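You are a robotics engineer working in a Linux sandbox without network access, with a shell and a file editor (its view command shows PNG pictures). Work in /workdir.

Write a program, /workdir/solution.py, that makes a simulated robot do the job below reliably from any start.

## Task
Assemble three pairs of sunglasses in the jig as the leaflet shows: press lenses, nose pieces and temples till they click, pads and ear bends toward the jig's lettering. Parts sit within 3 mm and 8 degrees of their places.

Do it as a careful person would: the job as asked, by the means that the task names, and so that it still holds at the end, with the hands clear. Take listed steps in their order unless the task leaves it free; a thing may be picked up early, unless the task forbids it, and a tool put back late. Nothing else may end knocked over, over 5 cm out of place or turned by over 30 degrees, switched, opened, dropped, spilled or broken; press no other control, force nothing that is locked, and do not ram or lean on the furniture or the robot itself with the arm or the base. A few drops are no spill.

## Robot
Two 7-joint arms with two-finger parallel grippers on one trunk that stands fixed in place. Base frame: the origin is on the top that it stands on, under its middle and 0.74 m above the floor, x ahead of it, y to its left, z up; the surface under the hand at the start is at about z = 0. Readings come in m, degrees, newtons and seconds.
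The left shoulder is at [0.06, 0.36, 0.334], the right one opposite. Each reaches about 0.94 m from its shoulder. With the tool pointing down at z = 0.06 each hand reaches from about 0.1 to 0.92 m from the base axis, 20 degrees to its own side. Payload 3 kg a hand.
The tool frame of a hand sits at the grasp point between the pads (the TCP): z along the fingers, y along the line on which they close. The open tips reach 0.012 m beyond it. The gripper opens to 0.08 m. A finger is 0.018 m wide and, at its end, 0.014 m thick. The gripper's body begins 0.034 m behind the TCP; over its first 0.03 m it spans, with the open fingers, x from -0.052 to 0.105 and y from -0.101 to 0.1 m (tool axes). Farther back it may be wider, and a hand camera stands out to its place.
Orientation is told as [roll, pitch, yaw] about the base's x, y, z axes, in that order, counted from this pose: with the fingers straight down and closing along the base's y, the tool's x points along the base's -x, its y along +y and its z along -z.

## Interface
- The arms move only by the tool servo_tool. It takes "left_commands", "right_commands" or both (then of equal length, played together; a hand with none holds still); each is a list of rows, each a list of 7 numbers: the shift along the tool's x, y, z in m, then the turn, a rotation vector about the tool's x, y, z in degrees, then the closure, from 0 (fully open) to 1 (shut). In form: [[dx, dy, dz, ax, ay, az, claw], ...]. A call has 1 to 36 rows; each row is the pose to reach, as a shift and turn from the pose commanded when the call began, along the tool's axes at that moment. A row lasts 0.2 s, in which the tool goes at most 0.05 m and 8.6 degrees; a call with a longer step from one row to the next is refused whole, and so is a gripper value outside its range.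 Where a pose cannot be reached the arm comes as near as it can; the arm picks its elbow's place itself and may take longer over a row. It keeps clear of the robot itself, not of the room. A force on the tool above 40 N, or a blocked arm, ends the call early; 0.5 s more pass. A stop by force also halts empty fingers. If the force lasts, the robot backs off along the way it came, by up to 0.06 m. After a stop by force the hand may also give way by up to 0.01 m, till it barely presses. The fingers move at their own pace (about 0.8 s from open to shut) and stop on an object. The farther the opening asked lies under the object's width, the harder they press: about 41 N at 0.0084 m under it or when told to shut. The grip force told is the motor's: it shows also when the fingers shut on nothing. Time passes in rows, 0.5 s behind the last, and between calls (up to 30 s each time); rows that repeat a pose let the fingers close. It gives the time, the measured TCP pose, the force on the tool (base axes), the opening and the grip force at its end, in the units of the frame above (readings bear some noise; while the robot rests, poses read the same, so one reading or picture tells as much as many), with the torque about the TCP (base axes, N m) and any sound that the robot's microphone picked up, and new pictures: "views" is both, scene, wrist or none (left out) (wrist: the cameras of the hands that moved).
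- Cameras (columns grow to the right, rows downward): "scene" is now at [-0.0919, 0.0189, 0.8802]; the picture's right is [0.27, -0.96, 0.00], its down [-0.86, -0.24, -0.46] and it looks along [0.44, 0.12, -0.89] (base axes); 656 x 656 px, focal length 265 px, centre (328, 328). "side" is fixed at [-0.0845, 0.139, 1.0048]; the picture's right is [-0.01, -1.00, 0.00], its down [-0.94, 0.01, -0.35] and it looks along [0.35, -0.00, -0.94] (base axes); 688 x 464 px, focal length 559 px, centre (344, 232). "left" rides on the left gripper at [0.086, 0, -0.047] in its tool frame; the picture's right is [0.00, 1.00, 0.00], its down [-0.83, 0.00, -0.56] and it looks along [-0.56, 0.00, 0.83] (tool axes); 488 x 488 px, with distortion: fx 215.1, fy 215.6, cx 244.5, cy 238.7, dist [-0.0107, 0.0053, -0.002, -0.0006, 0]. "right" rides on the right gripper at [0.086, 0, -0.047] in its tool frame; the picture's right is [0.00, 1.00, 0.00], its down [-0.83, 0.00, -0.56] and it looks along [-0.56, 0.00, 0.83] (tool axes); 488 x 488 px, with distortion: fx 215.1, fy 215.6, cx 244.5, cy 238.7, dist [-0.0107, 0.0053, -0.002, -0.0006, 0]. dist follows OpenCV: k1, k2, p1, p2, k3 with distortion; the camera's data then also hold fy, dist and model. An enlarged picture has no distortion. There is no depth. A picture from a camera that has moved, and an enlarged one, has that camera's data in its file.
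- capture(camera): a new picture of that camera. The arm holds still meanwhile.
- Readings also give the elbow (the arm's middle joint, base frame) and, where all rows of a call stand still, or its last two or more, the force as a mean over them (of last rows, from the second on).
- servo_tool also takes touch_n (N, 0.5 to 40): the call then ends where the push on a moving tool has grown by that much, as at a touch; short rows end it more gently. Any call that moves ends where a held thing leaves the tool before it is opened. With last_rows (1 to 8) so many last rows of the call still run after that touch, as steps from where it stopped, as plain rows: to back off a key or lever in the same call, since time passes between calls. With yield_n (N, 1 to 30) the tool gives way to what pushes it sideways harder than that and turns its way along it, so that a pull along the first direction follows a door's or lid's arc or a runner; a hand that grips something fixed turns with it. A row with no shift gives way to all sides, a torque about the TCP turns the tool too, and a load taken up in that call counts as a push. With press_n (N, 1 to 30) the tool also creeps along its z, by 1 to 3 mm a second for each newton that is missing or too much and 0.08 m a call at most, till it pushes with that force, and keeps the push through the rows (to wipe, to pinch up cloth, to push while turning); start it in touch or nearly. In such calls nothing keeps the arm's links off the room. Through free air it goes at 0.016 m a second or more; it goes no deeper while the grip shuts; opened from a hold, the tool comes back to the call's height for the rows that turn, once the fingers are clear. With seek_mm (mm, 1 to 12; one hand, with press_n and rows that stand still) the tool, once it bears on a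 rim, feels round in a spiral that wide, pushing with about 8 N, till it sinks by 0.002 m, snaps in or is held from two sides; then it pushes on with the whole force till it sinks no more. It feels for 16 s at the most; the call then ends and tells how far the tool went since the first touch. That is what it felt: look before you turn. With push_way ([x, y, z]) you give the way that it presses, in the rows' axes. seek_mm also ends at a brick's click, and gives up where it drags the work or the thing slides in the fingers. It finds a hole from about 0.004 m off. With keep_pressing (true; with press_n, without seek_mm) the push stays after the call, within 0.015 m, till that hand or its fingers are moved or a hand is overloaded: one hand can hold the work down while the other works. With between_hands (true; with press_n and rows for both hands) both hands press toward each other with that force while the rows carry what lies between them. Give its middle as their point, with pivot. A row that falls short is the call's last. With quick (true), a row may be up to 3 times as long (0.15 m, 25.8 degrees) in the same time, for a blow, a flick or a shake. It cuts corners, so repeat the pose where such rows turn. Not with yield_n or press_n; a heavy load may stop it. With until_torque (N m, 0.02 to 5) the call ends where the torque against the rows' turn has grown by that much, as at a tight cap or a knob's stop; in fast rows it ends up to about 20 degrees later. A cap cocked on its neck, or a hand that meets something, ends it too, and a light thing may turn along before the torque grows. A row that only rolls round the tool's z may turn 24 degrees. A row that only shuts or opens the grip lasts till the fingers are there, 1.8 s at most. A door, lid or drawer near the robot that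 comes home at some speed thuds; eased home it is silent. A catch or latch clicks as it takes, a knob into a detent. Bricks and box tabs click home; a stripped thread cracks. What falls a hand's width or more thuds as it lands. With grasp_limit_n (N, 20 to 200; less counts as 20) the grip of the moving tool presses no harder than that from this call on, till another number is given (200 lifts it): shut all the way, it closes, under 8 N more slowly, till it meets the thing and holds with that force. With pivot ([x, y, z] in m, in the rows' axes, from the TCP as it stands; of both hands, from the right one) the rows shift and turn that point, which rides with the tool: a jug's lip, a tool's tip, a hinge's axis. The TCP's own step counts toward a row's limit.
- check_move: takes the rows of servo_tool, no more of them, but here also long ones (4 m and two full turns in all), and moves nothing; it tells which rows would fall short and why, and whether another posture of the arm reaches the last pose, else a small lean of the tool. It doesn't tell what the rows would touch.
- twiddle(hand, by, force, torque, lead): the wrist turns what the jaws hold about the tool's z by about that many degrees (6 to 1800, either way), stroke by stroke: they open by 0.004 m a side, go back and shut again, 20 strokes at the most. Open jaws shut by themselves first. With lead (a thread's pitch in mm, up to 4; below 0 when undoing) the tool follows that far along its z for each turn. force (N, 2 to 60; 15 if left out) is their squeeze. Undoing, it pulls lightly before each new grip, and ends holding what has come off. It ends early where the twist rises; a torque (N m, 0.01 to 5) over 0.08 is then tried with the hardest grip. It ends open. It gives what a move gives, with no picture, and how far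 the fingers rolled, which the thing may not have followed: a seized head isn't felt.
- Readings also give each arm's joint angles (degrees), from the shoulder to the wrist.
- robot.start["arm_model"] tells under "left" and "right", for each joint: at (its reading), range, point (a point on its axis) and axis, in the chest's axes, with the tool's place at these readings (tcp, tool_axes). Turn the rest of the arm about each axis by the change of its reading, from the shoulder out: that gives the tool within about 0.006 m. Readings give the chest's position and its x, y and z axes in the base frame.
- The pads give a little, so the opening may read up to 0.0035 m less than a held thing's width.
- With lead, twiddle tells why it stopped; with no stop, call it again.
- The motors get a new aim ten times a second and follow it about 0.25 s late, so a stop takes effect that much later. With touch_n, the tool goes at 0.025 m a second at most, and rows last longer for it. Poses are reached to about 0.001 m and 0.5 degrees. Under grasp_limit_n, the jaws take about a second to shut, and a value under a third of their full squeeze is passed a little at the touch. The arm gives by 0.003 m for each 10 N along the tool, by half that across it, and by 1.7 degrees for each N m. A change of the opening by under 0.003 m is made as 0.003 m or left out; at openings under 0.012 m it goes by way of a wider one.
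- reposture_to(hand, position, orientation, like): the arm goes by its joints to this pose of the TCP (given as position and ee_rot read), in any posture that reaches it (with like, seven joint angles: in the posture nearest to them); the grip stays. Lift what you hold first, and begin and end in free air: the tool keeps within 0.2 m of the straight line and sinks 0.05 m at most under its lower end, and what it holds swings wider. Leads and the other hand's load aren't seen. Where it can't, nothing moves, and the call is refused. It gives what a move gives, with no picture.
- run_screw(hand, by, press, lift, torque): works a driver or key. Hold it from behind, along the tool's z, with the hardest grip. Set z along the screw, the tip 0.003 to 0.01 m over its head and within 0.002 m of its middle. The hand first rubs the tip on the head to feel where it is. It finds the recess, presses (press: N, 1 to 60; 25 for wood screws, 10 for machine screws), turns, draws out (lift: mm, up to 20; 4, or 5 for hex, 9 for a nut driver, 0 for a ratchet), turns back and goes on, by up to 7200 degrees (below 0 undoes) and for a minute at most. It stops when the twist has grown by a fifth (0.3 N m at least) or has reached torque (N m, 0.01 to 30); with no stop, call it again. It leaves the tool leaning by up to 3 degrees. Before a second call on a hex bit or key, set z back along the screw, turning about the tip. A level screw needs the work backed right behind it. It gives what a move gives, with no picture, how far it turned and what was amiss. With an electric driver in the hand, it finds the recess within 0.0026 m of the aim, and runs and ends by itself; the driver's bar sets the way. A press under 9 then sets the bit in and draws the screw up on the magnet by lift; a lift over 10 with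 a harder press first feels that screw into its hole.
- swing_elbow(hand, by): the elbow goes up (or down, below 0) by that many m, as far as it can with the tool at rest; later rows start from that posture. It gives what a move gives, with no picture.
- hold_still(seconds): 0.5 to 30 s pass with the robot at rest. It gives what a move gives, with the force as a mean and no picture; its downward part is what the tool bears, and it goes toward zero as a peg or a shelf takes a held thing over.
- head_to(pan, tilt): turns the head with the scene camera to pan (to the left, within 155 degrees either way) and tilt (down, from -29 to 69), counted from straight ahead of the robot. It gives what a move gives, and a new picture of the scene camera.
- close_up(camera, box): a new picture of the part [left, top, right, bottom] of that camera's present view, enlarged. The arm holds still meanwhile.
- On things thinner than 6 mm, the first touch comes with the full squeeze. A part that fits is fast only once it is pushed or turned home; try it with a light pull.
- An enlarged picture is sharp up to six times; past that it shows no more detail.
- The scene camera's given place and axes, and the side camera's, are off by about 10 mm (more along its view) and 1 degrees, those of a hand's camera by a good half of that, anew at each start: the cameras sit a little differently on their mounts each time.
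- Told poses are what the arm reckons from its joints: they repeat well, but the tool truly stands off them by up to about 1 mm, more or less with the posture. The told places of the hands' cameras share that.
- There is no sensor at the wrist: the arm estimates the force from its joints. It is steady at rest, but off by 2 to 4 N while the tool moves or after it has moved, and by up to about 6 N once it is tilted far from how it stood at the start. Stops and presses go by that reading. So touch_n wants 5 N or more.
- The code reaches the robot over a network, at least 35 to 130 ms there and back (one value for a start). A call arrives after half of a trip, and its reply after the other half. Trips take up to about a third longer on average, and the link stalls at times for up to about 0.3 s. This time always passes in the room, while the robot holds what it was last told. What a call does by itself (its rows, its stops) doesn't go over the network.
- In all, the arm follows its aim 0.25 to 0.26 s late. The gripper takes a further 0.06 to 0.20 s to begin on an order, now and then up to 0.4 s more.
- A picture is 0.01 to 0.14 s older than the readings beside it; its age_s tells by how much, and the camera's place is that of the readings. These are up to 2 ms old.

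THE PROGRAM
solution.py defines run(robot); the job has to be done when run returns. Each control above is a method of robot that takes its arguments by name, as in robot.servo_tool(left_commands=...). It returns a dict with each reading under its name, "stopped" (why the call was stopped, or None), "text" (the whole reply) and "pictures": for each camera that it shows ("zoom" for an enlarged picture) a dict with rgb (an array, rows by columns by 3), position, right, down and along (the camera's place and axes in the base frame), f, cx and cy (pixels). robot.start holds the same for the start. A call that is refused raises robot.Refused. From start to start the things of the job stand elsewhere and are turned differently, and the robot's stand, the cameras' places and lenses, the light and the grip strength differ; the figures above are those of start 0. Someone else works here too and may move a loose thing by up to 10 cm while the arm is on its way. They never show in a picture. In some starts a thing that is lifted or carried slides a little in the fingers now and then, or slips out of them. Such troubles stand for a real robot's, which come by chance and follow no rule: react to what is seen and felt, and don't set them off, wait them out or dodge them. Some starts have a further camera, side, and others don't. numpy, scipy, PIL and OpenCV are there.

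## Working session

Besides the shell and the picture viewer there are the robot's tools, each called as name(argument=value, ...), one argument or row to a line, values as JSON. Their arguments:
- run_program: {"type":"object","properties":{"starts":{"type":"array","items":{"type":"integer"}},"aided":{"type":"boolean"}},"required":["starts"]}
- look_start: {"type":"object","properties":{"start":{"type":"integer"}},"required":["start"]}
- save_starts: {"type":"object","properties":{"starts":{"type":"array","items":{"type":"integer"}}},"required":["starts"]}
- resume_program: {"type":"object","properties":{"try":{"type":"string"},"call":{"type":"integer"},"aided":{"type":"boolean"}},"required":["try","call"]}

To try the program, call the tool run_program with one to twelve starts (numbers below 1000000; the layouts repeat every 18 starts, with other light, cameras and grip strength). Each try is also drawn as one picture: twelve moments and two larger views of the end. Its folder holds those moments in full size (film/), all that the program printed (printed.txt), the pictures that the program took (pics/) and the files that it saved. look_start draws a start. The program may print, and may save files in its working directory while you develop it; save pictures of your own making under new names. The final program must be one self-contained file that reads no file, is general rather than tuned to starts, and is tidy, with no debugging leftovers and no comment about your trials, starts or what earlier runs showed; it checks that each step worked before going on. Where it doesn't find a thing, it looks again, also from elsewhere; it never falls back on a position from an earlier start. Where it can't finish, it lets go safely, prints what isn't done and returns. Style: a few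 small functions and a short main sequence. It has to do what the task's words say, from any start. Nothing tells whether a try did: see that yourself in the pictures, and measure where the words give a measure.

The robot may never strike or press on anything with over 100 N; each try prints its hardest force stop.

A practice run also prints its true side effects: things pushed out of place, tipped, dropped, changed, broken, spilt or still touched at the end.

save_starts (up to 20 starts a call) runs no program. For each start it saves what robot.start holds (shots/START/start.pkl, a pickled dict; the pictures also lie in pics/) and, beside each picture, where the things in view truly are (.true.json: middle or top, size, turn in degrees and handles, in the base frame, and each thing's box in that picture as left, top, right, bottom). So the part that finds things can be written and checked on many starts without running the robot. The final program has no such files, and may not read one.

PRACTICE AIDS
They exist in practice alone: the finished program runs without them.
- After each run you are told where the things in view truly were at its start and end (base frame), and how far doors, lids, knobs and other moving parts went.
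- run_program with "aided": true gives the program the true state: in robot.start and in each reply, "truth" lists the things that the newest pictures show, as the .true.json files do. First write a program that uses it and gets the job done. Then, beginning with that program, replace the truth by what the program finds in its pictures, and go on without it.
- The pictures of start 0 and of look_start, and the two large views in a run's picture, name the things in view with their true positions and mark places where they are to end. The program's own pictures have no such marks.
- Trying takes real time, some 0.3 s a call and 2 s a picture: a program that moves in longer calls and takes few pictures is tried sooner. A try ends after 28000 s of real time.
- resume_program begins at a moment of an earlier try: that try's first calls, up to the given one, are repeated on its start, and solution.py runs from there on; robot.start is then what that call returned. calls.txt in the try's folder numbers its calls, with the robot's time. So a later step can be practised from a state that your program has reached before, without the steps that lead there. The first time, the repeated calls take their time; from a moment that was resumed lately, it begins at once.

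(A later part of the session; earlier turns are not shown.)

View /workdir/tmp/a.png

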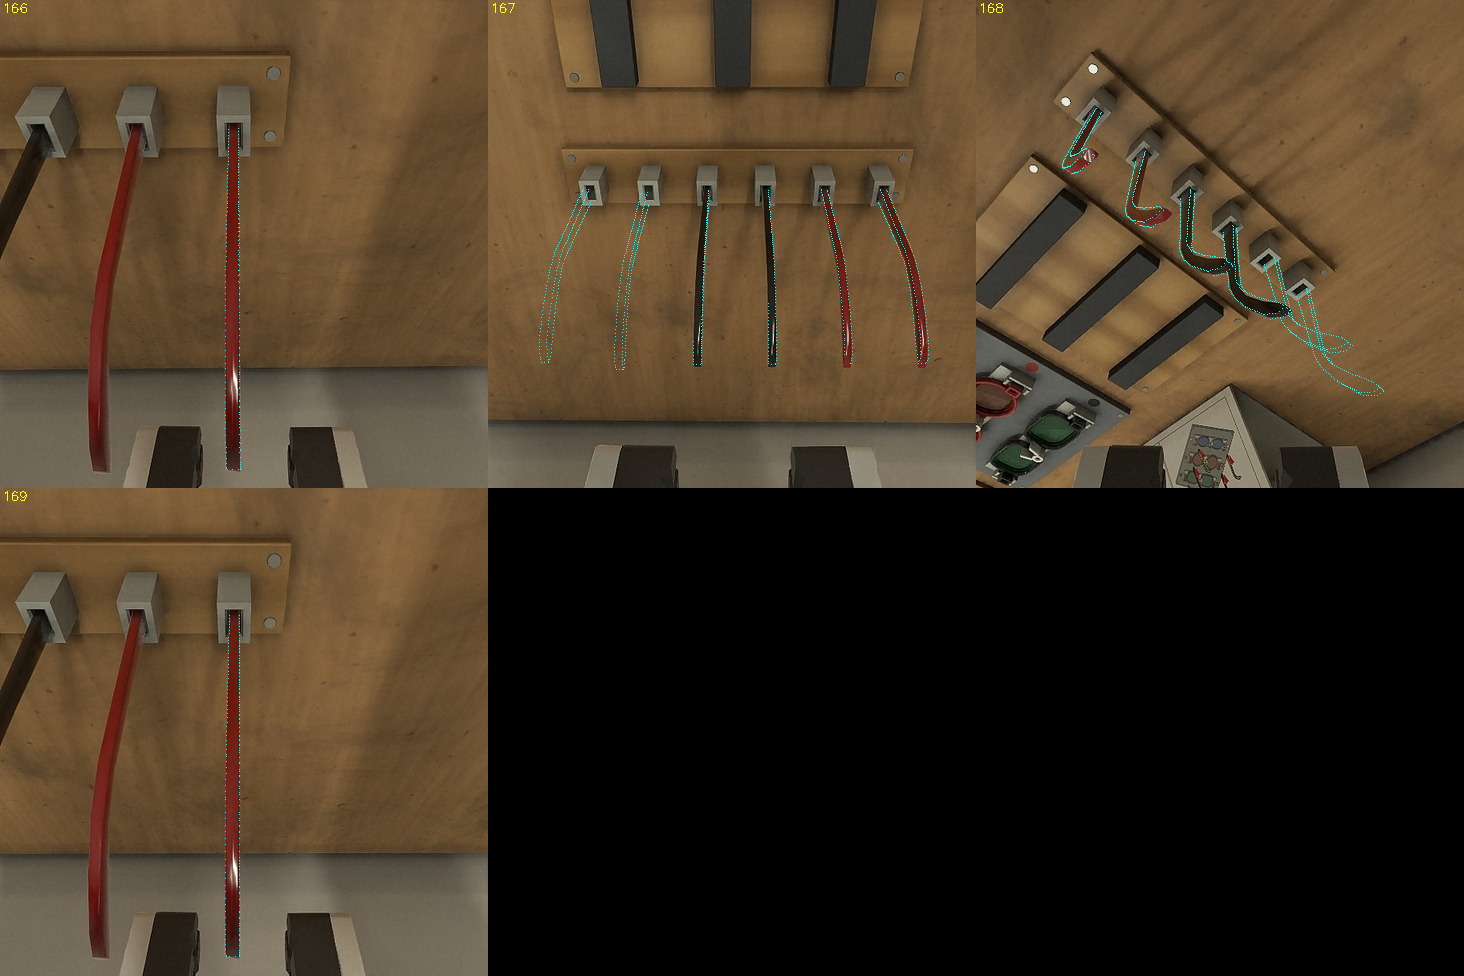

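```bash
cd /workdir && wc -l src/*.py && cat build.sh && ls runs | tail -15
```

```text
   86 src/10_geometry.py
  167 src/20_shapes.py
  243 src/30_vision.py
  188 src/40_parts.py
  232 src/50_arm.py
  166 src/60_plan.py
  230 src/70_cell.py
  555 src/80_job.py
 1867 total
#!/bin/bash
# build.sh [dev]: joins src/*.py into sol.py (for offline tests) and, with an argument, into solution.py
cd /workdir; cat src/*.py > dev/sol.py
[ "$1" = final ] && cp dev/sol.py solution.py
[ "$1" = dev ] && cat dev/sol.py dev/hooks.py > solution.py
exit 0
038_start82
038_start84
038_start87
039_start100
039_start103
039_start77
039_start83
039_start85
039_start86
039_start88
039_start89
039_start91
039_start95
039_start96
039_start99
```

```bash
cd /workdir && cat src/10_geometry.py src/20_shapes.py
```

```text
"""Assemble three pairs of sunglasses in the jig.

Lengths are in mm, angles in degrees, and poses are 4x4 matrices in the base frame.
"""
from collections import Counter, namedtuple
from contextlib import suppress
from dataclasses import dataclass
from functools import cache
from itertools import islice, product
from operator import itemgetter

import cv2
import numpy as np
from scipy import fft
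from scipy.optimize import least_squares
from scipy.spatial import ConvexHull, KDTree
from scipy.spatial.transform import Rotation

inv, norm, first = np.linalg.inv, np.linalg.norm, itemgetter(0)
rng = np.random.default_rng(0)


# ---------------------------------------------------------------- poses

def frame(place=(0, 0, 0), axes=np.eye(3)):
    pose = np.zeros(np.shape(place)[:-1] + (4, 4))
    pose[..., :3, :3], pose[..., :3, 3], pose[..., 3, 3] = axes, place, 1
    return pose


def shift(x=0, y=0, z=0):
    return frame((x, y, z))


def turn(axes, *angles):
    return frame(axes=Rotation.from_euler(axes, np.squeeze(angles), degrees=True).as_matrix())


def turns(axis, angles):
    return np.array([turn(axis, angle) for angle in angles])


def twist(pose):
    """A pose as six numbers: its shift and its rotation vector."""
    angles = Rotation.from_matrix(pose[..., :3, :3]).as_rotvec(degrees=True)
    return np.concatenate([pose[..., :3, 3], angles], -1)


def untwist(six):
    six = np.array(six, float)
    return frame(six[..., :3], Rotation.from_rotvec(six[..., 3:], degrees=True).as_matrix())


def apply(pose, points):
    return np.atleast_2d(points) @ np.swapaxes(pose[..., :3, :3], -1, -2) + pose[..., None, :3, 3]


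def unit(vectors):
    return vectors / (norm(vectors, axis=-1, keepdims=True) + 1e-12)


def place(pose):
    return pose[..., :3, 3]


def angle(a, b):
    return np.degrees(np.arccos(np.clip(unit(a) @ unit(b), -1, 1)))


def lowest(poses, points):
    return (poses[..., 2, :3] @ points.T).min(-1) + poses[..., 2, 3]


def level(pose, height):
    """A pose with its tilt taken out, at a height."""
    return shift(*place(pose)[:2], height) @ turn('z', np.degrees(np.arctan2(pose[1, 0], pose[0, 0])))


def roll_pitch_yaw(pose):
    (ahead, _, _), (_, cosine, sine), (drop, _, _) = (inv(level(pose, 0)) @ pose)[:3, :3]
    return np.degrees(np.arctan2((-sine, -drop, pose[1, 0]), (cosine, ahead, pose[0, 0])))


UP, DOWN = np.array([0, 0, 1]), turn('y', 180)


# ---------------------------------------------------------------- shapes

def rectangle(x, y, z, half_x, half_y):
    return np.array([(x + i * half_x, y + j * half_y, z) for i, j in ((-1, -1), (1, -1), (1, 1), (-1, 1))])


def oval(x, y, z, half_x, half_y, power=2, offset=0, count=40):
    """A superellipse, moved outward by an offset."""
    angles = np.arange(count) * 2 * np.pi / count
    ray = np.c_[np.cos(angles), np.sin(angles)]
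    rim = ray / norm(ray, power, axis=1)[:, None] * (half_x, half_y)
    outward = unit(np.sign(ray) * np.abs(ray) ** (power - 1) / (half_x, half_y))
    return np.c_[rim + offset * outward + (x, y), np.full(count, z)]


def solid(rings):
    """Closes a stack of rings at both ends. A list of rings that ends as it began is closed already."""
    rings = np.array(rings, float)
    caps = np.broadcast_to(rings.mean(1, keepdims=True), rings.shape)
    return np.concatenate([caps[:1], rings, caps[-1:]])


def box(x0, x1, y0, y1, z0, z1):
    return solid([rectangle((x0 + x1) / 2, (y0 + y1) / 2, z, abs(x1 - x0) / 2, abs(y1 - y0) / 2) for z in (z0, z1)])


def lathe(x, y, profile, count=20):
    return [oval(x, y, z, radius, radius, count=count) for radius, z in profile]


class Shape:
    """The surface of a rigid thing, made of stacks of rings."""

    def __init__(self, *stacks):
        quads, edges = [], []
        for stack in map(np.array, stacks):
            a, d = stack[:-1], stack[1:]
            b, c = np.roll(a, -1, 1), np.roll(d, -1, 1)
            normal = unit(np.cross(c - a, d - b))
            quads.append(np.stack([a, b, c, d, normal], 2).reshape(-1, 5, 3))
            for end, axis in ((b, 0), (d, 1)):
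                edges.append(np.stack([a, end, normal, np.roll(normal, 1, axis)], 2).reshape(-1, 4, 3))
        self.quads, self.edges = np.vstack(quads), np.vstack(edges)
        triangles = np.vstack([self.quads[:, [0, 1, 2]], self.quads[:, [0, 2, 3]]])
        areas = norm(np.cross(triangles[:, 1] - triangles[:, 0], triangles[:, 2] - triangles[:, 0]), axis=1) / 2
        self.triangles = triangles[areas > 1e-6]
        corners = self.quads[:, 0]
        self.middle = (corners.min(0) + corners.max(0)) / 2
        self.radius = norm(corners - self.middle, axis=1).max()

    def cloud(self, step):
        """Points about a step apart on the surface."""
        points = []
        for a, b, c, d, _ in self.quads:
            u = np.linspace(0, 1, int(max(norm(b - a), norm(c - d)) / step) + 2)[:, None, None]
            v = np.linspace(0, 1, int(max(norm(d - a), norm(c - b)) / step) + 2)[:, None]
            points.append(((a + (b - a) * u) * (1 - v) + (d + (c - d) * u) * v).reshape(-1, 3))
        points = np.vstack(points)
        return points[np.unique(np.round(points / step), axis=0, return_index=True)[1]]

    def hides(self, points, eye):
        """Tells which points lie behind this shape as seen from the eye."""
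        rays = self.triangles - eye
        rays = rays[np.linalg.det(rays) < -1e-6]
        sight = points - eye
        weights = inv(rays.transpose(0, 2, 1)).astype(np.float32) @ sight.T.astype(np.float32)
        return ((weights.min(1) > -1e-6) & (weights.sum(1) > 1 + 0.2 / norm(sight, axis=1))).any(0)

    def outline(self, eye, count):
        """Points on the creases and contours that the eye sees, and the edges' directions there."""
        start, end, left, right = self.edges.transpose(1, 0, 2)
        facing = [((eye - start) * normal).sum(1) > 0 for normal in (left, right)]
        seen = (facing[0] != facing[1]) | (facing[0] & ((left * right).sum(1) < 0.8))
        start, along = start[seen], (end - start)[seen]
        lengths = np.r_[0, np.cumsum(norm(along, axis=1))]
        marks = (np.arange(count) + 0.5) / count * lengths[-1]
        k = np.searchsorted(lengths, marks) - 1
        points = start[k] + unit(along[k]) * (marks - lengths[k])[:, None]
        seen = ~self.hides(points, eye)
        return points[seen], unit(along[k])[seen]

    def skin(self, eye, count):
        """Points on the faces that the eye sees, evenly spread over its view."""
        views = np.maximum(-np.linalg.det(self.triangles - eye), 0)
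        k = np.searchsorted(np.cumsum(views), (np.arange(count) + 0.5) / count * views.sum())
        points = (self.triangles[k] * rng.dirichlet((2, 2, 2), count)[:, :, None]).sum(1)
        return points[~self.hides(points, eye)]


def front_shape(lens):
    """Face down on z = 0, brow toward +x."""
    rim = [(3.2, 0), (4, 1.1), (4, 5.5), (3.3, 6.4), (1.5, 6.4), (.3, 4.7), (.3, 2.6), (-1.3, 2.6), (-1.3, 0), (3.2, 0)]
    socket = [(0, 6.5, 5), (12.4, 6.5, 5), (12.4, 4.55, 3.05), (10.9, 3.15, 1.65), (3, 3.15, 1.65)]
    return Shape(*[[oval(0, y, z, *lens, offset) for offset, z in rim] for y in (-33, 33)],
                 *[solid([rectangle(8, y, *level) for level in socket]) for y in (-66.5, 66.5)],
                 box(4, 12, -12, 12, 1.5, 5.4), solid(lathe(8, 0, [(1.8, 4), (1.8, 9.8), (.9, 10.8)], 12)))


def lens_shape(lens):
    """The lower side of its edge on z = 0, bulging downward."""
    half_x, half_y, power = lens
    levels = [(.01, -1.9), (.6, -1.25), (1, 0), (1, 2), (.6, .75), (.01, .1)]
    return Shape([oval(0, 0, z, half_x * size, half_y * size, power) for size, z in levels])


def nose_shape():
    """The middle of its hub at the origin, pads toward -x."""
    hub = lathe(0, 0, [(5.5, -4.8), (5.5, 4.8), (3.2, 4.8), (2, 3.6), (2, -3.6), (3.2, -4.8), (5.5, -4.8)])
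    pad = [(-4.8, .6), (-4.2, 0), (4.2, 0), (4.8, .6)]
    return Shape(hub, *[apply(turn('z', -17.6 * side),
                              solid([oval(-10.2, 3.6 * side, z, 7.1 - cut, 1.72 - cut, 8, 0, 16) for z, cut in pad]))
                        for side in (-1, 1)])


def temple_shape():
    """Upright, its shoulder at the origin, the ear bend toward -x."""
    shaft = [(0, 0, 4.8), (0, 24, 4.8), (0, 60, 3.45), (0, 88, 3), (-4, 101, 3.4), (-12.5, 116, 4.6),
             (-25, 133, 5.4), (-30, 138.2, 2.6)]
    return Shape(solid([rectangle(x, 0, z, half, 2) for x, z, half in shaft]), box(-5.2, 5.2, -2.3, 2.3, 3.2, 6.4),
                 solid([rectangle(0, 0, z, 3 - cut, 1.5 - cut) for z, cut in ((-6.6, .8), (-5.6, 0), (0, 0))]))


def finger_solids(opening):
    """Both fingers in the tool frame: pad, backing and shank."""
    tip = [(-5.5, 8.8), (8.7, 8.8), (10.6, 7.9), (12, 5.5)]
    sections = [[(z, half, inner, outer) for z, half in tip] for inner, outer in ((0, 9.5), (9.5, 14.5))]
    sections.append([(-37, 10.5, 17.8, 27), (-24, 10, 17.8, 26.7), (-5.5, 8.8, 8.4, 15.7)])
    return [solid([rectangle(0, side * (opening + inner + outer) / 2, z, half, (outer - inner) / 2)
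                   for z, half, inner, outer in section]) for section in sections for side in (-1, 1)]


def jig_solids():
    """The jig's plate with its three nests, its lettering toward -x."""
    solids = [box(-117.4, 117.4, -97.4, 97.4, 0, 8)]
    for row in ROWS.values():
        solids.append(box(row - 16, row + 18, -76, 76, 8, 13))
        for side in (-1, 1):
            end = shift(row + 8) @ turn('z', 90 - 90 * side)
            walls = [[rectangle(0, 77 - half, z, 12, half) for z, half in ((8, 2.6), (17.4, 2.6), (20.4, 1.35))]]
            walls += [[rectangle(x * (12 - half), 68.2, z, half, 3.8) for z, half in ((8, 2.6), (17.4, 2.6), (20.4, 1.3))]
                      for x in (-1, 1)]
            solids += [apply(end, solid(rings)) for rings in walls + [lathe(0, 88, [(6, 8), (6, 8.5)])]]
    return solids


def tray_solids():
    """The trays and the temple rack beside the jig."""
    solids = [box(-111.5, 111.5, 130, 269, 0, 6), box(-111.5, 111.5, -323, -128, 0, 6), box(-123, 123, 313, 356, 0, 6)]
    for row in ROWS.values():
        solids += [box(row - 11, row + 11, 134, 266, 6, 18), box(row - 13, row + 13, -306, -282, 6, 12)]
        solids += [solid(lathe(row, y, [(11, 6), (11, 22)])) for y in (-160, -232)]
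    return solids


ROWS = {'cream': -72, 'red': 0, 'black': 72}
LENSES = {'cream': (17, 24, 2), 'red': (22.5, 22.5, 2), 'black': (19, 24, 3.9)}
RACK = [shift(x, 335, 12.5) @ turn('z', -90) @ turn('y', -3) for x in range(-100, 101, 40)]
JIG = Shape(*jig_solids())
NESTS = Shape(*[box(row - 10, row + 12, -55, 55, 12.9, 13) for row in ROWS.values()])
HOLDERS = Shape(*[box(x - 7, x + 7, 325, 345, 6, 32) for x in place(np.array(RACK))[:, 0]])
STATION = Shape(*jig_solids(), *tray_solids())
SHEET = Shape(solid([rectangle(0, 0, 0, 1, 215), rectangle(152, 0, 264, 1, 215)]))
LEAFLET = Shape(solid([rectangle(86, 0, 0, 87, 220), rectangle(163, 0, 268, 10, 220)]))
SURROUNDINGS = Shape(box(-140, 130, -700, -445, 0, 8), box(-115, 115, -700, -465, 0, 170),
                     box(130, 370, -900, -500, 0, 275), box(365, 366, -900, 610, 0, 1000),
                     box(-700, 365, 595, 596, 0, 1000))
```

```bash
cd /workdir && cat src/30_vision.py src/40_parts.py
```

```text
# ---------------------------------------------------------------- vision

TRAITS = np.array([[1 / 3, 1, 0], [1 / 3, -1, -1], [1 / 3, 0, 1]], np.float32)


class Picture:
    """An image, its pinhole camera, the colour it gives to grey, and the (shape, pose) pairs in its way."""

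    def __init__(self, image, camera, focal, centre, grey=160, blockers=()):
        self.image, self.camera, self.focal, self.centre = image, camera, focal, centre
        self.grey, self.blockers = grey, blockers

    def project(self, points):
        local = (points - place(self.camera)) @ self.camera[:3, :3]
        return local[..., :2] / np.maximum(local[..., 2:], 1) * self.focal + self.centre

    def shows(self, points):
        pixels = self.project(points)
        seen = ((pixels > 3) & (pixels < np.array(self.image.shape[1::-1]) - 4)).all(1)
        for shape, pose in self.blockers:
            seen &= ~shape.hides(apply(inv(pose), points), place(inv(pose) @ self.camera))
        return seen

    def around(self, point, radius, grain):
        """The part round a point, turned to face it and resampled to a grain in mm a pixel."""
        sight = point - place(self.camera)
        right = unit(np.cross(self.camera[:3, 1], sight))
        axes = np.c_[right, np.cross(unit(sight), right), unit(sight)]
        return self.warped(axes, norm(sight) / grain, np.full(2, radius / grain), np.full(2, int(2 * radius / grain)))

    def warped(self, axes, focal, centre, size):
        """The view from the same place with other axes and another lens."""
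        def lens(f, c):
            return np.array([[f, 0, c[0]], [0, f, c[1]], [0, 0, 1]])
        fine = int(np.clip(np.ceil(self.focal / focal), 1, 6))
        mapping = lens(focal * fine, (centre + .5) * fine - .5) @ axes.T @ self.camera[:3, :3]
        image = cv2.warpPerspective(self.image, mapping @ inv(lens(self.focal, self.centre)), tuple(size * fine),
                                    flags=cv2.INTER_LINEAR, borderMode=cv2.BORDER_REPLICATE)
        image = cv2.resize(image, tuple(size), interpolation=cv2.INTER_AREA)
        return Picture(image, frame(place(self.camera), axes), focal, centre, self.grey)

    def from_above(self, point, size, grain):
        """A map of the level square round a point, in which things keep their size wherever they lie."""
        sight = (point - place(self.camera)) @ DOWN[:3, :3] / grain
        return self.warped(DOWN[:3, :3], sight[2], size / 2 - sight[:2], np.full(2, size))

    def tones(self):
        return cv2.GaussianBlur(np.sqrt(self.image.astype(np.float32)), (0, 0), 0.9)

    def edge_field(self):
        """For each pixel a complex number: how surely an edge runs there, at twice the angle of its normal."""
        tones = self.tones()
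        slope = cv2.Sobel(tones, cv2.CV_32F, 1, 0, scale=1 / 8) + 1j * cv2.Sobel(tones, cv2.CV_32F, 0, 1, scale=1 / 8)
        field = (slope ** 2).sum(2)
        strength = np.sqrt(np.abs(field))
        return field / (strength + 1e-6) / (strength + 0.3)


def sample(image, pixels):
    rows, columns = (np.clip(pixels[..., k] + .5, 0, image.shape[1 - k] - 1).astype(int) for k in (1, 0))
    return image[rows, columns]


def seen_outline(shape, pose, picture, count):
    points, along = shape.outline(place(inv(pose) @ picture.camera), count)
    seen = picture.shows(apply(pose, points))
    return points[seen], along[seen]


def edge_pixels(picture, poses, points, along):
    """Where edge points fall in the picture, and their normals there as complex numbers."""
    pixels = picture.project(apply(poses, points))
    tangent = (picture.project(apply(poses, points + along / 10)) - pixels) @ (1, 1j)
    return pixels, 1j * tangent / (np.abs(tangent) + 1e-9)


def doubt(pose, picture, spread):
    """The covariance of a pose from its spread along and about its axes, and along the line of sight."""
    sight = np.r_[unit(place(inv(pose) @ picture.camera)), 0, 0, 0] * spread[6]
    return np.diag(np.square(spread[:6])) + np.outer(sight, sight)


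def climb(shape, guess, pictures, spread, grains, pivot):
    """Improves a rough pose by drawing many round it and following those that best lie on edges."""
    centred = guess @ pivot
    mean, scatter = np.zeros(6), doubt(centred, pictures[0], spread)
    prior, margin = inv(scatter), 2.5 * np.trace(scatter[:3, :3]) ** .5
    pose = guess
    for grain in grains:
        views = []
        for picture in pictures:
            patch = picture.around(apply(pose, shape.middle)[0], 1.1 * shape.radius + margin, grain)
            views.append((patch, patch.edge_field(), seen_outline(shape, pose, picture, 200)))
        for _ in range(4):
            steps = rng.multivariate_normal(mean, scatter, 200)
            poses = centred @ untwist(steps) @ inv(pivot)
            scores = -0.002 * (steps @ prior * steps).sum(1)
            for patch, field, outline in views:
                pixels, normals = edge_pixels(patch, poses, *outline)
                scores += (sample(field, pixels) * normals.conj() ** 2).real.sum(1) / 150 / len(views)
            best = steps[np.argsort(-scores)[:16]]
            mean, scatter = best.mean(0), 0.7 * np.cov(best.T) + 0.3 * scatter
        pose = centred @ untwist(mean) @ inv(pivot)
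    return pose


def nearest_edges(tones, pixels, normals, reach):
    """Along each normal, the distance to the likeliest edge within about reach pixels, and a weight for it."""
    steps = np.arange(-2 * reach - 2, 2 * reach + 2.1, .5)
    line = (pixels @ (1, 1j))[:, None] + normals[:, None] * steps
    values = cv2.remap(tones, line.real.astype(np.float32), line.imag.astype(np.float32), cv2.INTER_CUBIC,
                       borderMode=cv2.BORDER_REPLICATE)
    slope = norm(values[:, 2:] - values[:, :-2], axis=2)
    before, here, after, steps = slope[:, :-2], slope[:, 1:-1], slope[:, 2:], steps[2:-2]
    merit = (here >= before) * (here > after) * np.minimum(here, .6) * np.exp(-(steps / reach) ** 2 / 2)
    best = np.arange(len(merit)), merit.argmax(1)
    nudge = (before - after)[best] / np.minimum((before - 2 * here + after)[best], -1e-9) / 4
    return steps[best[1]] + np.clip(nudge, -.5, .5), np.clip((merit[best] - .06) / .3, 0, 1)


def polish(shape, guess, pictures, spread, grain, pivot=np.eye(4)):
    """Fits the shape's edges to the nearest edges in the pictures."""
    centred = guess @ pivot
    patches = [picture.around(apply(guess, shape.middle)[0], 1.15 * shape.radius + 5, grain) for picture in pictures]
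    tones = [patch.tones() for patch in patches]
    step, prior = np.zeros(6), 3 * inv(doubt(centred, pictures[0], spread))
    for reach in (3, 2.5, 2, 1.5, 1.5):
        poses = centred @ untwist(step + np.eye(7, 6, -1) / 100) @ inv(pivot)
        table = np.zeros((0, 8))
        for picture, patch, tone in zip(pictures, patches, tones):
            pixels, normals = edge_pixels(patch, poses, *seen_outline(shape, poses[0], picture, 400))
            if normals.size:
                slopes = ((pixels[1:] - pixels[0]) @ (1, 1j) * normals[0].conj()).real * 100
                table = np.vstack([table, np.column_stack([*slopes, *nearest_edges(tone, pixels[0], normals[0], reach)])])
        slopes, gaps, weights, change = table[:, :6], table[:, 6], table[:, 7], np.zeros(6)
        for _ in range(6):
            trust = weights / (1 + (2 * (gaps - slopes @ change) / reach) ** 2)
            change = np.linalg.solve(slopes.T * trust @ slopes + prior, slopes.T * trust @ gaps - prior @ step)
        step += change
    return centred @ untwist(step) @ inv(pivot)


def fit(shape, guess, pictures, spread, grain, pivot=None):
    """The pose near a guess that suits the pictures best.

    The spread counts in the frame of a pivot, or else at the shape's middle along the base's axes."""
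    pivot = frame(shape.middle, guess[:3, :3].T) if pivot is None else pivot
    rough = climb(shape, guess, pictures, spread, (4 * grain, 2.5 * grain, 1.5 * grain), pivot)
    return polish(shape, rough, pictures, spread, grain, pivot)


def support(shape, pose, picture, grain):
    """From 0 to 1, how well the picture shows the shape's edges on all of its sides."""
    patch = picture.around(apply(pose, shape.middle)[0], 1.15 * shape.radius + 5, grain)
    pixels, normals = edge_pixels(patch, pose, *seen_outline(shape, pose, picture, 400))
    if len(pixels) < 30:
        return 0
    gaps, weights = nearest_edges(patch.tones(), pixels, normals, 1.5)
    found = weights / (1 + gaps ** 2) * (np.cos(np.angle(sample(patch.edge_field(), pixels) / normals ** 2)) > .6)
    outward = normals * np.sign(((pixels - patch.centre) @ (1, 1j) / normals).real)
    sides = (np.angle(outward) / np.pi * 3 + 3).astype(int) % 6
    counts = np.bincount(sides)
    return np.exp(np.average(np.log(np.bincount(sides, found) / (counts + 1e-9) + .02), weights=np.minimum(counts, 12)))


def solve_mount(jig, jig_views, finger_views):
    """The error in a camera's told place, and the jig's pose, from (told camera, fitted pose) pairs."""
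    def gaps(view, pose, mount, marks):
        camera, seen = view
        a, b = apply(inv(camera) @ seen, marks), apply(inv(camera @ mount) @ pose, marks)
        return ((a[:, :2] / a[:, 2:] - b[:, :2] / b[:, 2:]) * a[:, 2:]).ravel()

    def residuals(x):
        mount, pose = untwist(x[:6]), jig @ untwist([*x[6:9], 0, 0, x[9]])
        pads = np.vstack([rectangle(0, 0, z, 9, 25) for z in (-5, 12)])
        return np.concatenate([*[gaps(view, pose, mount, rectangle(0, 0, 10, 110, 90)) for view in jig_views],
                               *[4 * gaps(view, np.eye(4), mount, pads) for view in finger_views],
                               x[:6] * np.repeat([.03, .3], 3)])

    x = least_squares(residuals, np.zeros(10), loss='soft_l1', f_scale=.4).x
    return untwist(x[:6]), jig @ untwist([*x[6:9], 0, 0, x[9]])


def skin_colours(shape, pose, picture, count=150):
    points = apply(pose, shape.skin(place(inv(pose) @ picture.camera), count))
    return sample(picture.image, picture.project(points[picture.shows(points)]))


def traits(colours, grey):
    """The logarithms of brightness, redness and blueness."""
    return np.log(colours / grey + .03).astype(np.float32) @ TRAITS


def likeness(colours, grey, tint):
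    """How well colours suit a tint, which is a mean and a spread of their traits."""
    return np.exp(-(((traits(colours, grey) - tint[0]) / tint[1]) ** 2).sum(-1) / 2).astype(np.float32)


def silhouette(picture, tint):
    """A picture of only those patches that have a tint's hue, without the edges that show through them."""
    found = traits(cv2.GaussianBlur(picture.image, (0, 0), .7), picture.grey)
    hue = found @ (0, 1, 1j) / complex(*tint[0][1:])
    share = np.clip([3 * hue.real - .6, 2 - np.abs(np.angle(hue)) / .45, 3 + 4 * (tint[0][0] - found[..., 0])], 0, 1).prod(0)
    image = 160 * np.exp(share[..., None] * (tint[0] @ inv(TRAITS)))
    return Picture(image.astype(np.uint8), picture.camera, picture.focal, picture.centre, 160, picture.blockers)


def bow(picture, pose, half_width):
    """The thickness of a thin thing seen along a pose's x, and how far its middle bows toward the pose's -z."""
    across, up = np.meshgrid(np.linspace(-1, 1, 25), np.arange(-9, 9.1, .25))
    tones = sample(picture.tones(), picture.project(apply(pose, np.stack([0 * up, across * half_width, up], -1))))
    cover = np.clip(norm(tones - np.linspace(tones[0], tones[-1], len(tones)), axis=2) / 2 - .4, 1e-6, 1)
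    return cover.sum(0).mean() / 4, np.polyfit(across[0], (cover * up).sum(0) / cover.sum(0), 2)[0]


def correlate(spectrum, pixels, values):
    """The mean of a map times the values at some pixels, for every shift of those pixels."""
    template = np.zeros(spectrum.shape, np.complex64)
    columns, rows = np.round(pixels - len(spectrum) / 2).astype(int).T
    np.add.at(template, (rows, columns), values / len(pixels))
    return spectrum * fft.fft2(template).conj()


def matches(shape, tint, attitudes, picture, point, reach, grain):
    """Rough poses within reach of a point, from the best match of outline and colour on."""
    size = fft.next_fast_len(int(2 * (reach + 1.3 * shape.radius) / grain))
    view = picture.from_above(point, size, grain)
    edges = fft.fft2(view.edge_field().astype(np.complex64))
    colour = fft.fft2(likeness(view.image, picture.grey, tint))
    surround = correlate(colour, view.project(oval(*point, shape.radius, shape.radius)), -.4)
    poses, scores = frame(point) @ np.array(attitudes) @ shift(*-shape.middle), []
    for pose in poses:
        eye = place(inv(pose) @ view.camera)
        pixels, normals = edge_pixels(view, pose, *shape.outline(eye, int(12 * shape.radius / grain)))
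        inside = correlate(colour, view.project(apply(pose, shape.skin(eye, 100))), .6)
        scores.append(fft.ifft2(correlate(edges, pixels, normals ** 2) + inside + surround).real)
    best, choice = np.max(scores, 0), np.argmax(scores, 0)
    rows, columns = np.nonzero(best == cv2.dilate(best, np.ones((9, 9))))
    offsets = np.c_[size / 2 - columns, rows - size / 2, 0 * rows] * grain
    return [frame(offsets[k]) @ poses[choice[rows[k], columns[k]]] for k in np.argsort(-best[rows, columns])
            if np.abs(offsets[k]).max() <= reach]


# ---------------------------------------------------------------- the parts and their grips

Grip = namedtuple('Grip', 'pose opening width cost rough', defaults=[False])
Seat = namedtuple('Seat', 'kind colour place')
TILTS = range(-40, 41, 10)


def tip_drop(tilt):
    """How far the rounded fingertips reach below the middle of the pads when the hand leans."""
    sine, cosine = np.sin(np.radians(abs(tilt))), np.cos(np.radians(tilt))
    return max(x * sine + z * cosine for x, z in ((5.5, 9), (7.9, 7.6), (8.8, 5.7)))


def grips(tips, opening, width, cost=0, tilts=TILTS):
    """Grips that close along the y of a frame, with the fingertips just down to its origin."""
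    return [Grip(tips @ shift(z=tip_drop(tilt)) @ turn('y', tilt) @ turn('z', flip) @ DOWN @ shift(z=-3),
                 opening, width, cost + abs(tilt) / 40) for tilt in tilts for flip in (0, 180)]


def yaws(step, stop=360, rest=np.eye(4)):
    return list(turns('z', range(0, stop, step)) @ rest)


def tilted(attitudes, tilts, asides):
    """Four groups of attitudes that are tilted, toward the four sides."""
    return [[turn('yz', tilt, way + aside) @ turn('z', -way - aside) @ attitude
             for tilt, aside, attitude in product(tilts, asides, attitudes)] for way in range(0, 360, 90)]


@dataclass(eq=False)
class Kind:
    """A sort of part."""
    name: str
    count: int
    shape: Shape
    tint: tuple
    attitudes: list                 # groups of ways in which it may lie
    grips: list
    twins: tuple = (np.eye(4),)     # turns that leave it the same
    flips: tuple = (np.eye(4),)     # turns that only leave it looking the same
    rests: tuple = (np.eye(4),)     # how it can be laid down
    leans: tuple = (0,)             # how far from level it may come to its seat
    grain: float = .45              # mm a pixel for fitting
    sure: float = .27               # the merit from which a sighting counts
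    force: float = 22               # of the grip
    slack: float = 3                # how far above a grip the fingers may stop
    leeway: float = 2.5             # how far the jaws may close on it as it settles between them
    gap: float = 3.5                # how far above its seat it may touch

    def __post_init__(self):
        self.cloud = self.shape.cloud(2)
        self.hull = self.cloud[ConvexHull(self.cloud).vertices]
        self.box = np.array([[self.cloud.min(0), self.cloud.max(0)]])


class Part:
    def __init__(self, kind, pose, merit):
        self.kind, self.pose, self.merit, self.seat, self.tries = kind, pose, merit, None, 0
        self.may_have_tumbled, self.was_held = True, False

    def middle(self):
        return apply(self.pose, self.kind.shape.middle)[0]

    def cloud(self):
        return apply(self.pose, self.kind.cloud)

    def stands(self):
        return np.ptp(self.cloud()[:, 2]) > 125

    def is_doubtful(self):
        """A part that has defied several tries to grip it may be a mistaken sighting."""
        return not self.seat and not self.was_held and self.tries % 5 == 4

    def may_be_flipped(self):
        return self.may_have_tumbled and self.kind in LENS.values()

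    def rough_grips(self):
        """Grips across the part as it lies, or across its upper portion. They serve to move it but may let it turn."""
        found, cloud = [], self.cloud()
        for yaw, share in product(yaws(10, 180), (0, .6)):
            points = apply(inv(yaw), cloud[cloud[:, 2] >= np.quantile(cloud[:, 2], share)])
            sides = [points[np.abs(points[:, 1] - end(points[:, 1])) < .7] for end in (np.min, np.max)]
            a, b = (side.mean(0) for side in sides)
            if (np.abs(b - a) < (13, 60, 5)).all() and np.ptp(np.vstack(sides)[:, 0]) < 45:
                for depth in (.3, 1, 3):
                    aside = rng.uniform(-4, 4) * (self.tries > 2)
                    tips = inv(self.pose) @ yaw @ shift(*(a + b) / 2) @ shift(aside, 0, -abs(b[2] - a[2]) / 2 - depth)
                    found += grips(tips, b[1] - a[1] + 9, b[1] - a[1], 4 + 9 * share + abs(b[0] - a[0]) / 8 - depth / 4,
                                   (-54, -46, -35, -24, -12, 0, 12, 24, 35, 46, 54))
        return [grip._replace(rough=True) for grip in found]


def front_kind(colour, tint):
    lens = LENSES[colour]
    bridge = 23.2 if colour == 'black' else 27.5
    choices = grips(shift(z=1.2), 52, bridge) + grips(shift(z=2.8), 52, bridge, 1.5)
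    for side in (-1, 1):
        choices += grips(shift(0, 33 * side, 1.5) @ turn('z', 90), 2 * lens[0] + 18, 2 * lens[0] + 7, 2.5)
        choices += grips(shift(8, 67 * side, 6) @ turn('z', 90), 24, 12, 3.5)
        inner, outer = (oval(0, 33 * side, 1.2, *lens, offset, 12) for offset in (-1.3, 4))
        for a, b in zip(inner, outer):
            if abs(a[0]) > 1:
                heading = np.degrees(np.arctan2(a[0] - b[0], b[1] - a[1]))
                choices += grips(frame((a + b) / 2) @ turn('z', heading), 15, 5, 4, range(-40, 41, 20))
    choices += [Grip(shift(z=6.4) @ turn('x', 180) @ pose, opening, width, cost + 4 * (width < 20), width < 20)
                for pose, opening, width, cost, _ in choices]
    rests = [np.eye(4), turn('yx', 11, 180)]
    return Kind(f'{colour} front', 1, front_shape(lens), tint, [yaws(5, rest=rest) for rest in rests], choices,
                rests=rests, leeway=6, gap=2.5)


def lens_kind(colour, name, tint):
    half_x, half_y, _ = LENSES[colour]
    choices = grips(shift(z=-.5), 2 * half_y + 12, 2 * half_y - 1, 2)
    for aside, height, cost in ((0, -.5, 0), (0, .6, 3), (-4, .3, 4), (4, .3, 4)):
        choices += grips(shift(0, aside, height) @ turn('z', 90), 2 * half_x + 12, 2 * half_x - 1, cost)
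    flat, flips = yaws(180 if half_x == half_y else 30, 180), [np.eye(4), shift(z=2) @ turn('x', 180)]
    return Kind(f'{name} lens', 2, lens_shape(LENSES[colour]), tint, [flat, *tilted(flat, (30, 55), (-30, 0, 30))], choices,
                twins=yaws(20 if half_x == half_y else 180), flips=flips, rests=flips, leans=(0, -6, 6),
                sure=.3, slack=1.5, gap=7)


def nose_kind():
    choices, flips = [], [np.eye(4), turn('x', 180)]
    for side in (-1, 1):
        across = turn('z', -17.6 * side) @ shift(-8, -4.05 * side)
        choices += grips(across @ shift(z=-2.8), 30, 19) + grips(across, 26, 19, 1.5)
    sideways = turn('zx', -17.6, 90)
    attitudes = [yaws(15), yaws(15, rest=sideways) + yaws(20, rest=turn('y', -90)), *tilted(yaws(15), [30], [0])]
    return Kind('nose piece', 3, nose_shape(), ((.1, .03, -.02), (.5, .06, .06)), attitudes, choices,
                flips=flips, rests=[*flips, *sideways @ flips], grain=.23, sure=.24)


def temple_kind(colour, tint):
    choices = [grip for x, z, cost in ((-4, 94, 0), (-8, 101, .5), (-12.5, 107, 1))
               for grip in grips(shift(x, 0, z), 22, 4.5, cost, range(-50, 51, 10))]
    places = (80, 6.2, 4), (62, 6.9, 4.5), (44, 8, 5), (28, 9.3, 6), (16, 9.6, 7)
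    for roll, (z, width, cost) in product(range(0, 360, 90), places):
        across, height = (width, 4.5) if roll % 180 else (4.5, width)
        choices += grips(shift(z=z) @ turn('yz', 90, roll) @ shift(z=.8 - height / 2), 20, across, cost)
    attitudes = [yaws(4, rest=turn('yzx', 12, roll, 90)) for roll in range(0, 360, 45)]
    return Kind(f'{colour} temple', 2, temple_shape(), tint, attitudes, choices,
                rests=[*turns('x', (90, -90)), *turns('y', (-60, 60))], sure=.2, force=200, gap=4)


FRONT = {'cream': front_kind('cream', ((-.08, .08, -.16), (.4, .1, .1))),
         'red': front_kind('red', ((-1.1, 1.05, -.08), (.5, .35, .2))),
         'black': front_kind('black', ((-1.6, .1, -.1), (.5, .2, .2)))}
TEMPLE = {'cream': temple_kind('cream', ((-.25, .12, -.2), (.4, .08, .09))),
          'red': temple_kind('red', ((-1.2, .95, -.22), (.5, .35, .22))),
          'black': temple_kind('black', ((-1.55, .2, -.25), (.5, .18, .25)))}
LENS = {'cream': lens_kind('cream', 'blue', ((-.8, -.25, .7), (.45, .3, .35))),
        'red': lens_kind('red', 'brown', ((-1.15, .5, -.55), (.45, .2, .28))),
        'black': lens_kind('black', 'green', ((-1, -.45, -.4), (.45, .25, .25)))}
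NOSE = nose_kind()
KINDS = [*FRONT.values(), *LENS.values(), NOSE, *TEMPLE.values()]
STEPS = [[Seat(FRONT[c], c, (row, 0, 13)) for c, row in ROWS.items()],
         [Seat(LENS[c], c, (row, y, 15.6)) for c, row in ROWS.items() for y in (-33, 33)],
         [Seat(NOSE, c, (row + 8, 0, 23.8)) for c, row in ROWS.items()],
         [Seat(TEMPLE[c], c, (row + 8, y, 25.4)) for c, row in ROWS.items() for y in (-66.5, 66.5)]]


def merit(kind, pose, pictures):
    """From 0 to 1, how well the pictures show a part of this kind at a pose."""
    marks = []
    for picture in pictures:
        colours = skin_colours(kind.shape, pose, picture)
        suits = likeness(colours, picture.grey, kind.tint).sum() / max(len(colours), 10)
        marks.append(support(kind.shape, pose, picture, max(kind.grain, .35)) * suits ** .5)
    return np.prod(marks) ** (1 / len(marks))


def sightings(kind, pictures, point, reach, count, guesses=()):
    """The likeliest parts of a kind within reach of a point, the best first."""
    shape, seeds, found = kind.shape, [(pose, pictures) for pose in guesses], []
    for picture, attitudes in product(pictures, kind.attitudes):
        rough = matches(shape, kind.tint, attitudes, picture, np.r_[point[:2], 14], reach, 4 * kind.grain)
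        views = sorted(pictures, key=lambda other: other is not picture)
        seeds += [(pose, views) for pose in rough[:count + 6] if picture.shows(apply(pose, shape.middle))[0]][:count]
    for (pose, views), tilt in product(seeds, (1.5, 15)):
        if likeness(skin_colours(shape, pose, views[0]), views[0].grey, kind.tint).sum() > 10:
            pose = fit(shape, pose, views, (2, 2, 2, tilt, tilt, 8, 7), max(kind.grain, .35))
            way_up = guesses[0][:3, 2] + .6 * UP if guesses else UP
            pose = max(pose @ kind.flips, key=lambda flipped: flipped[:3, 2] @ way_up)
            lies_flat = np.abs(pose[2, :3]).max() > .998
            found.append(Part(kind, pose, merit(kind, pose, pictures) * (1 if lies_flat else .92)))
    return sorted(found, key=lambda part: -part.merit)
```

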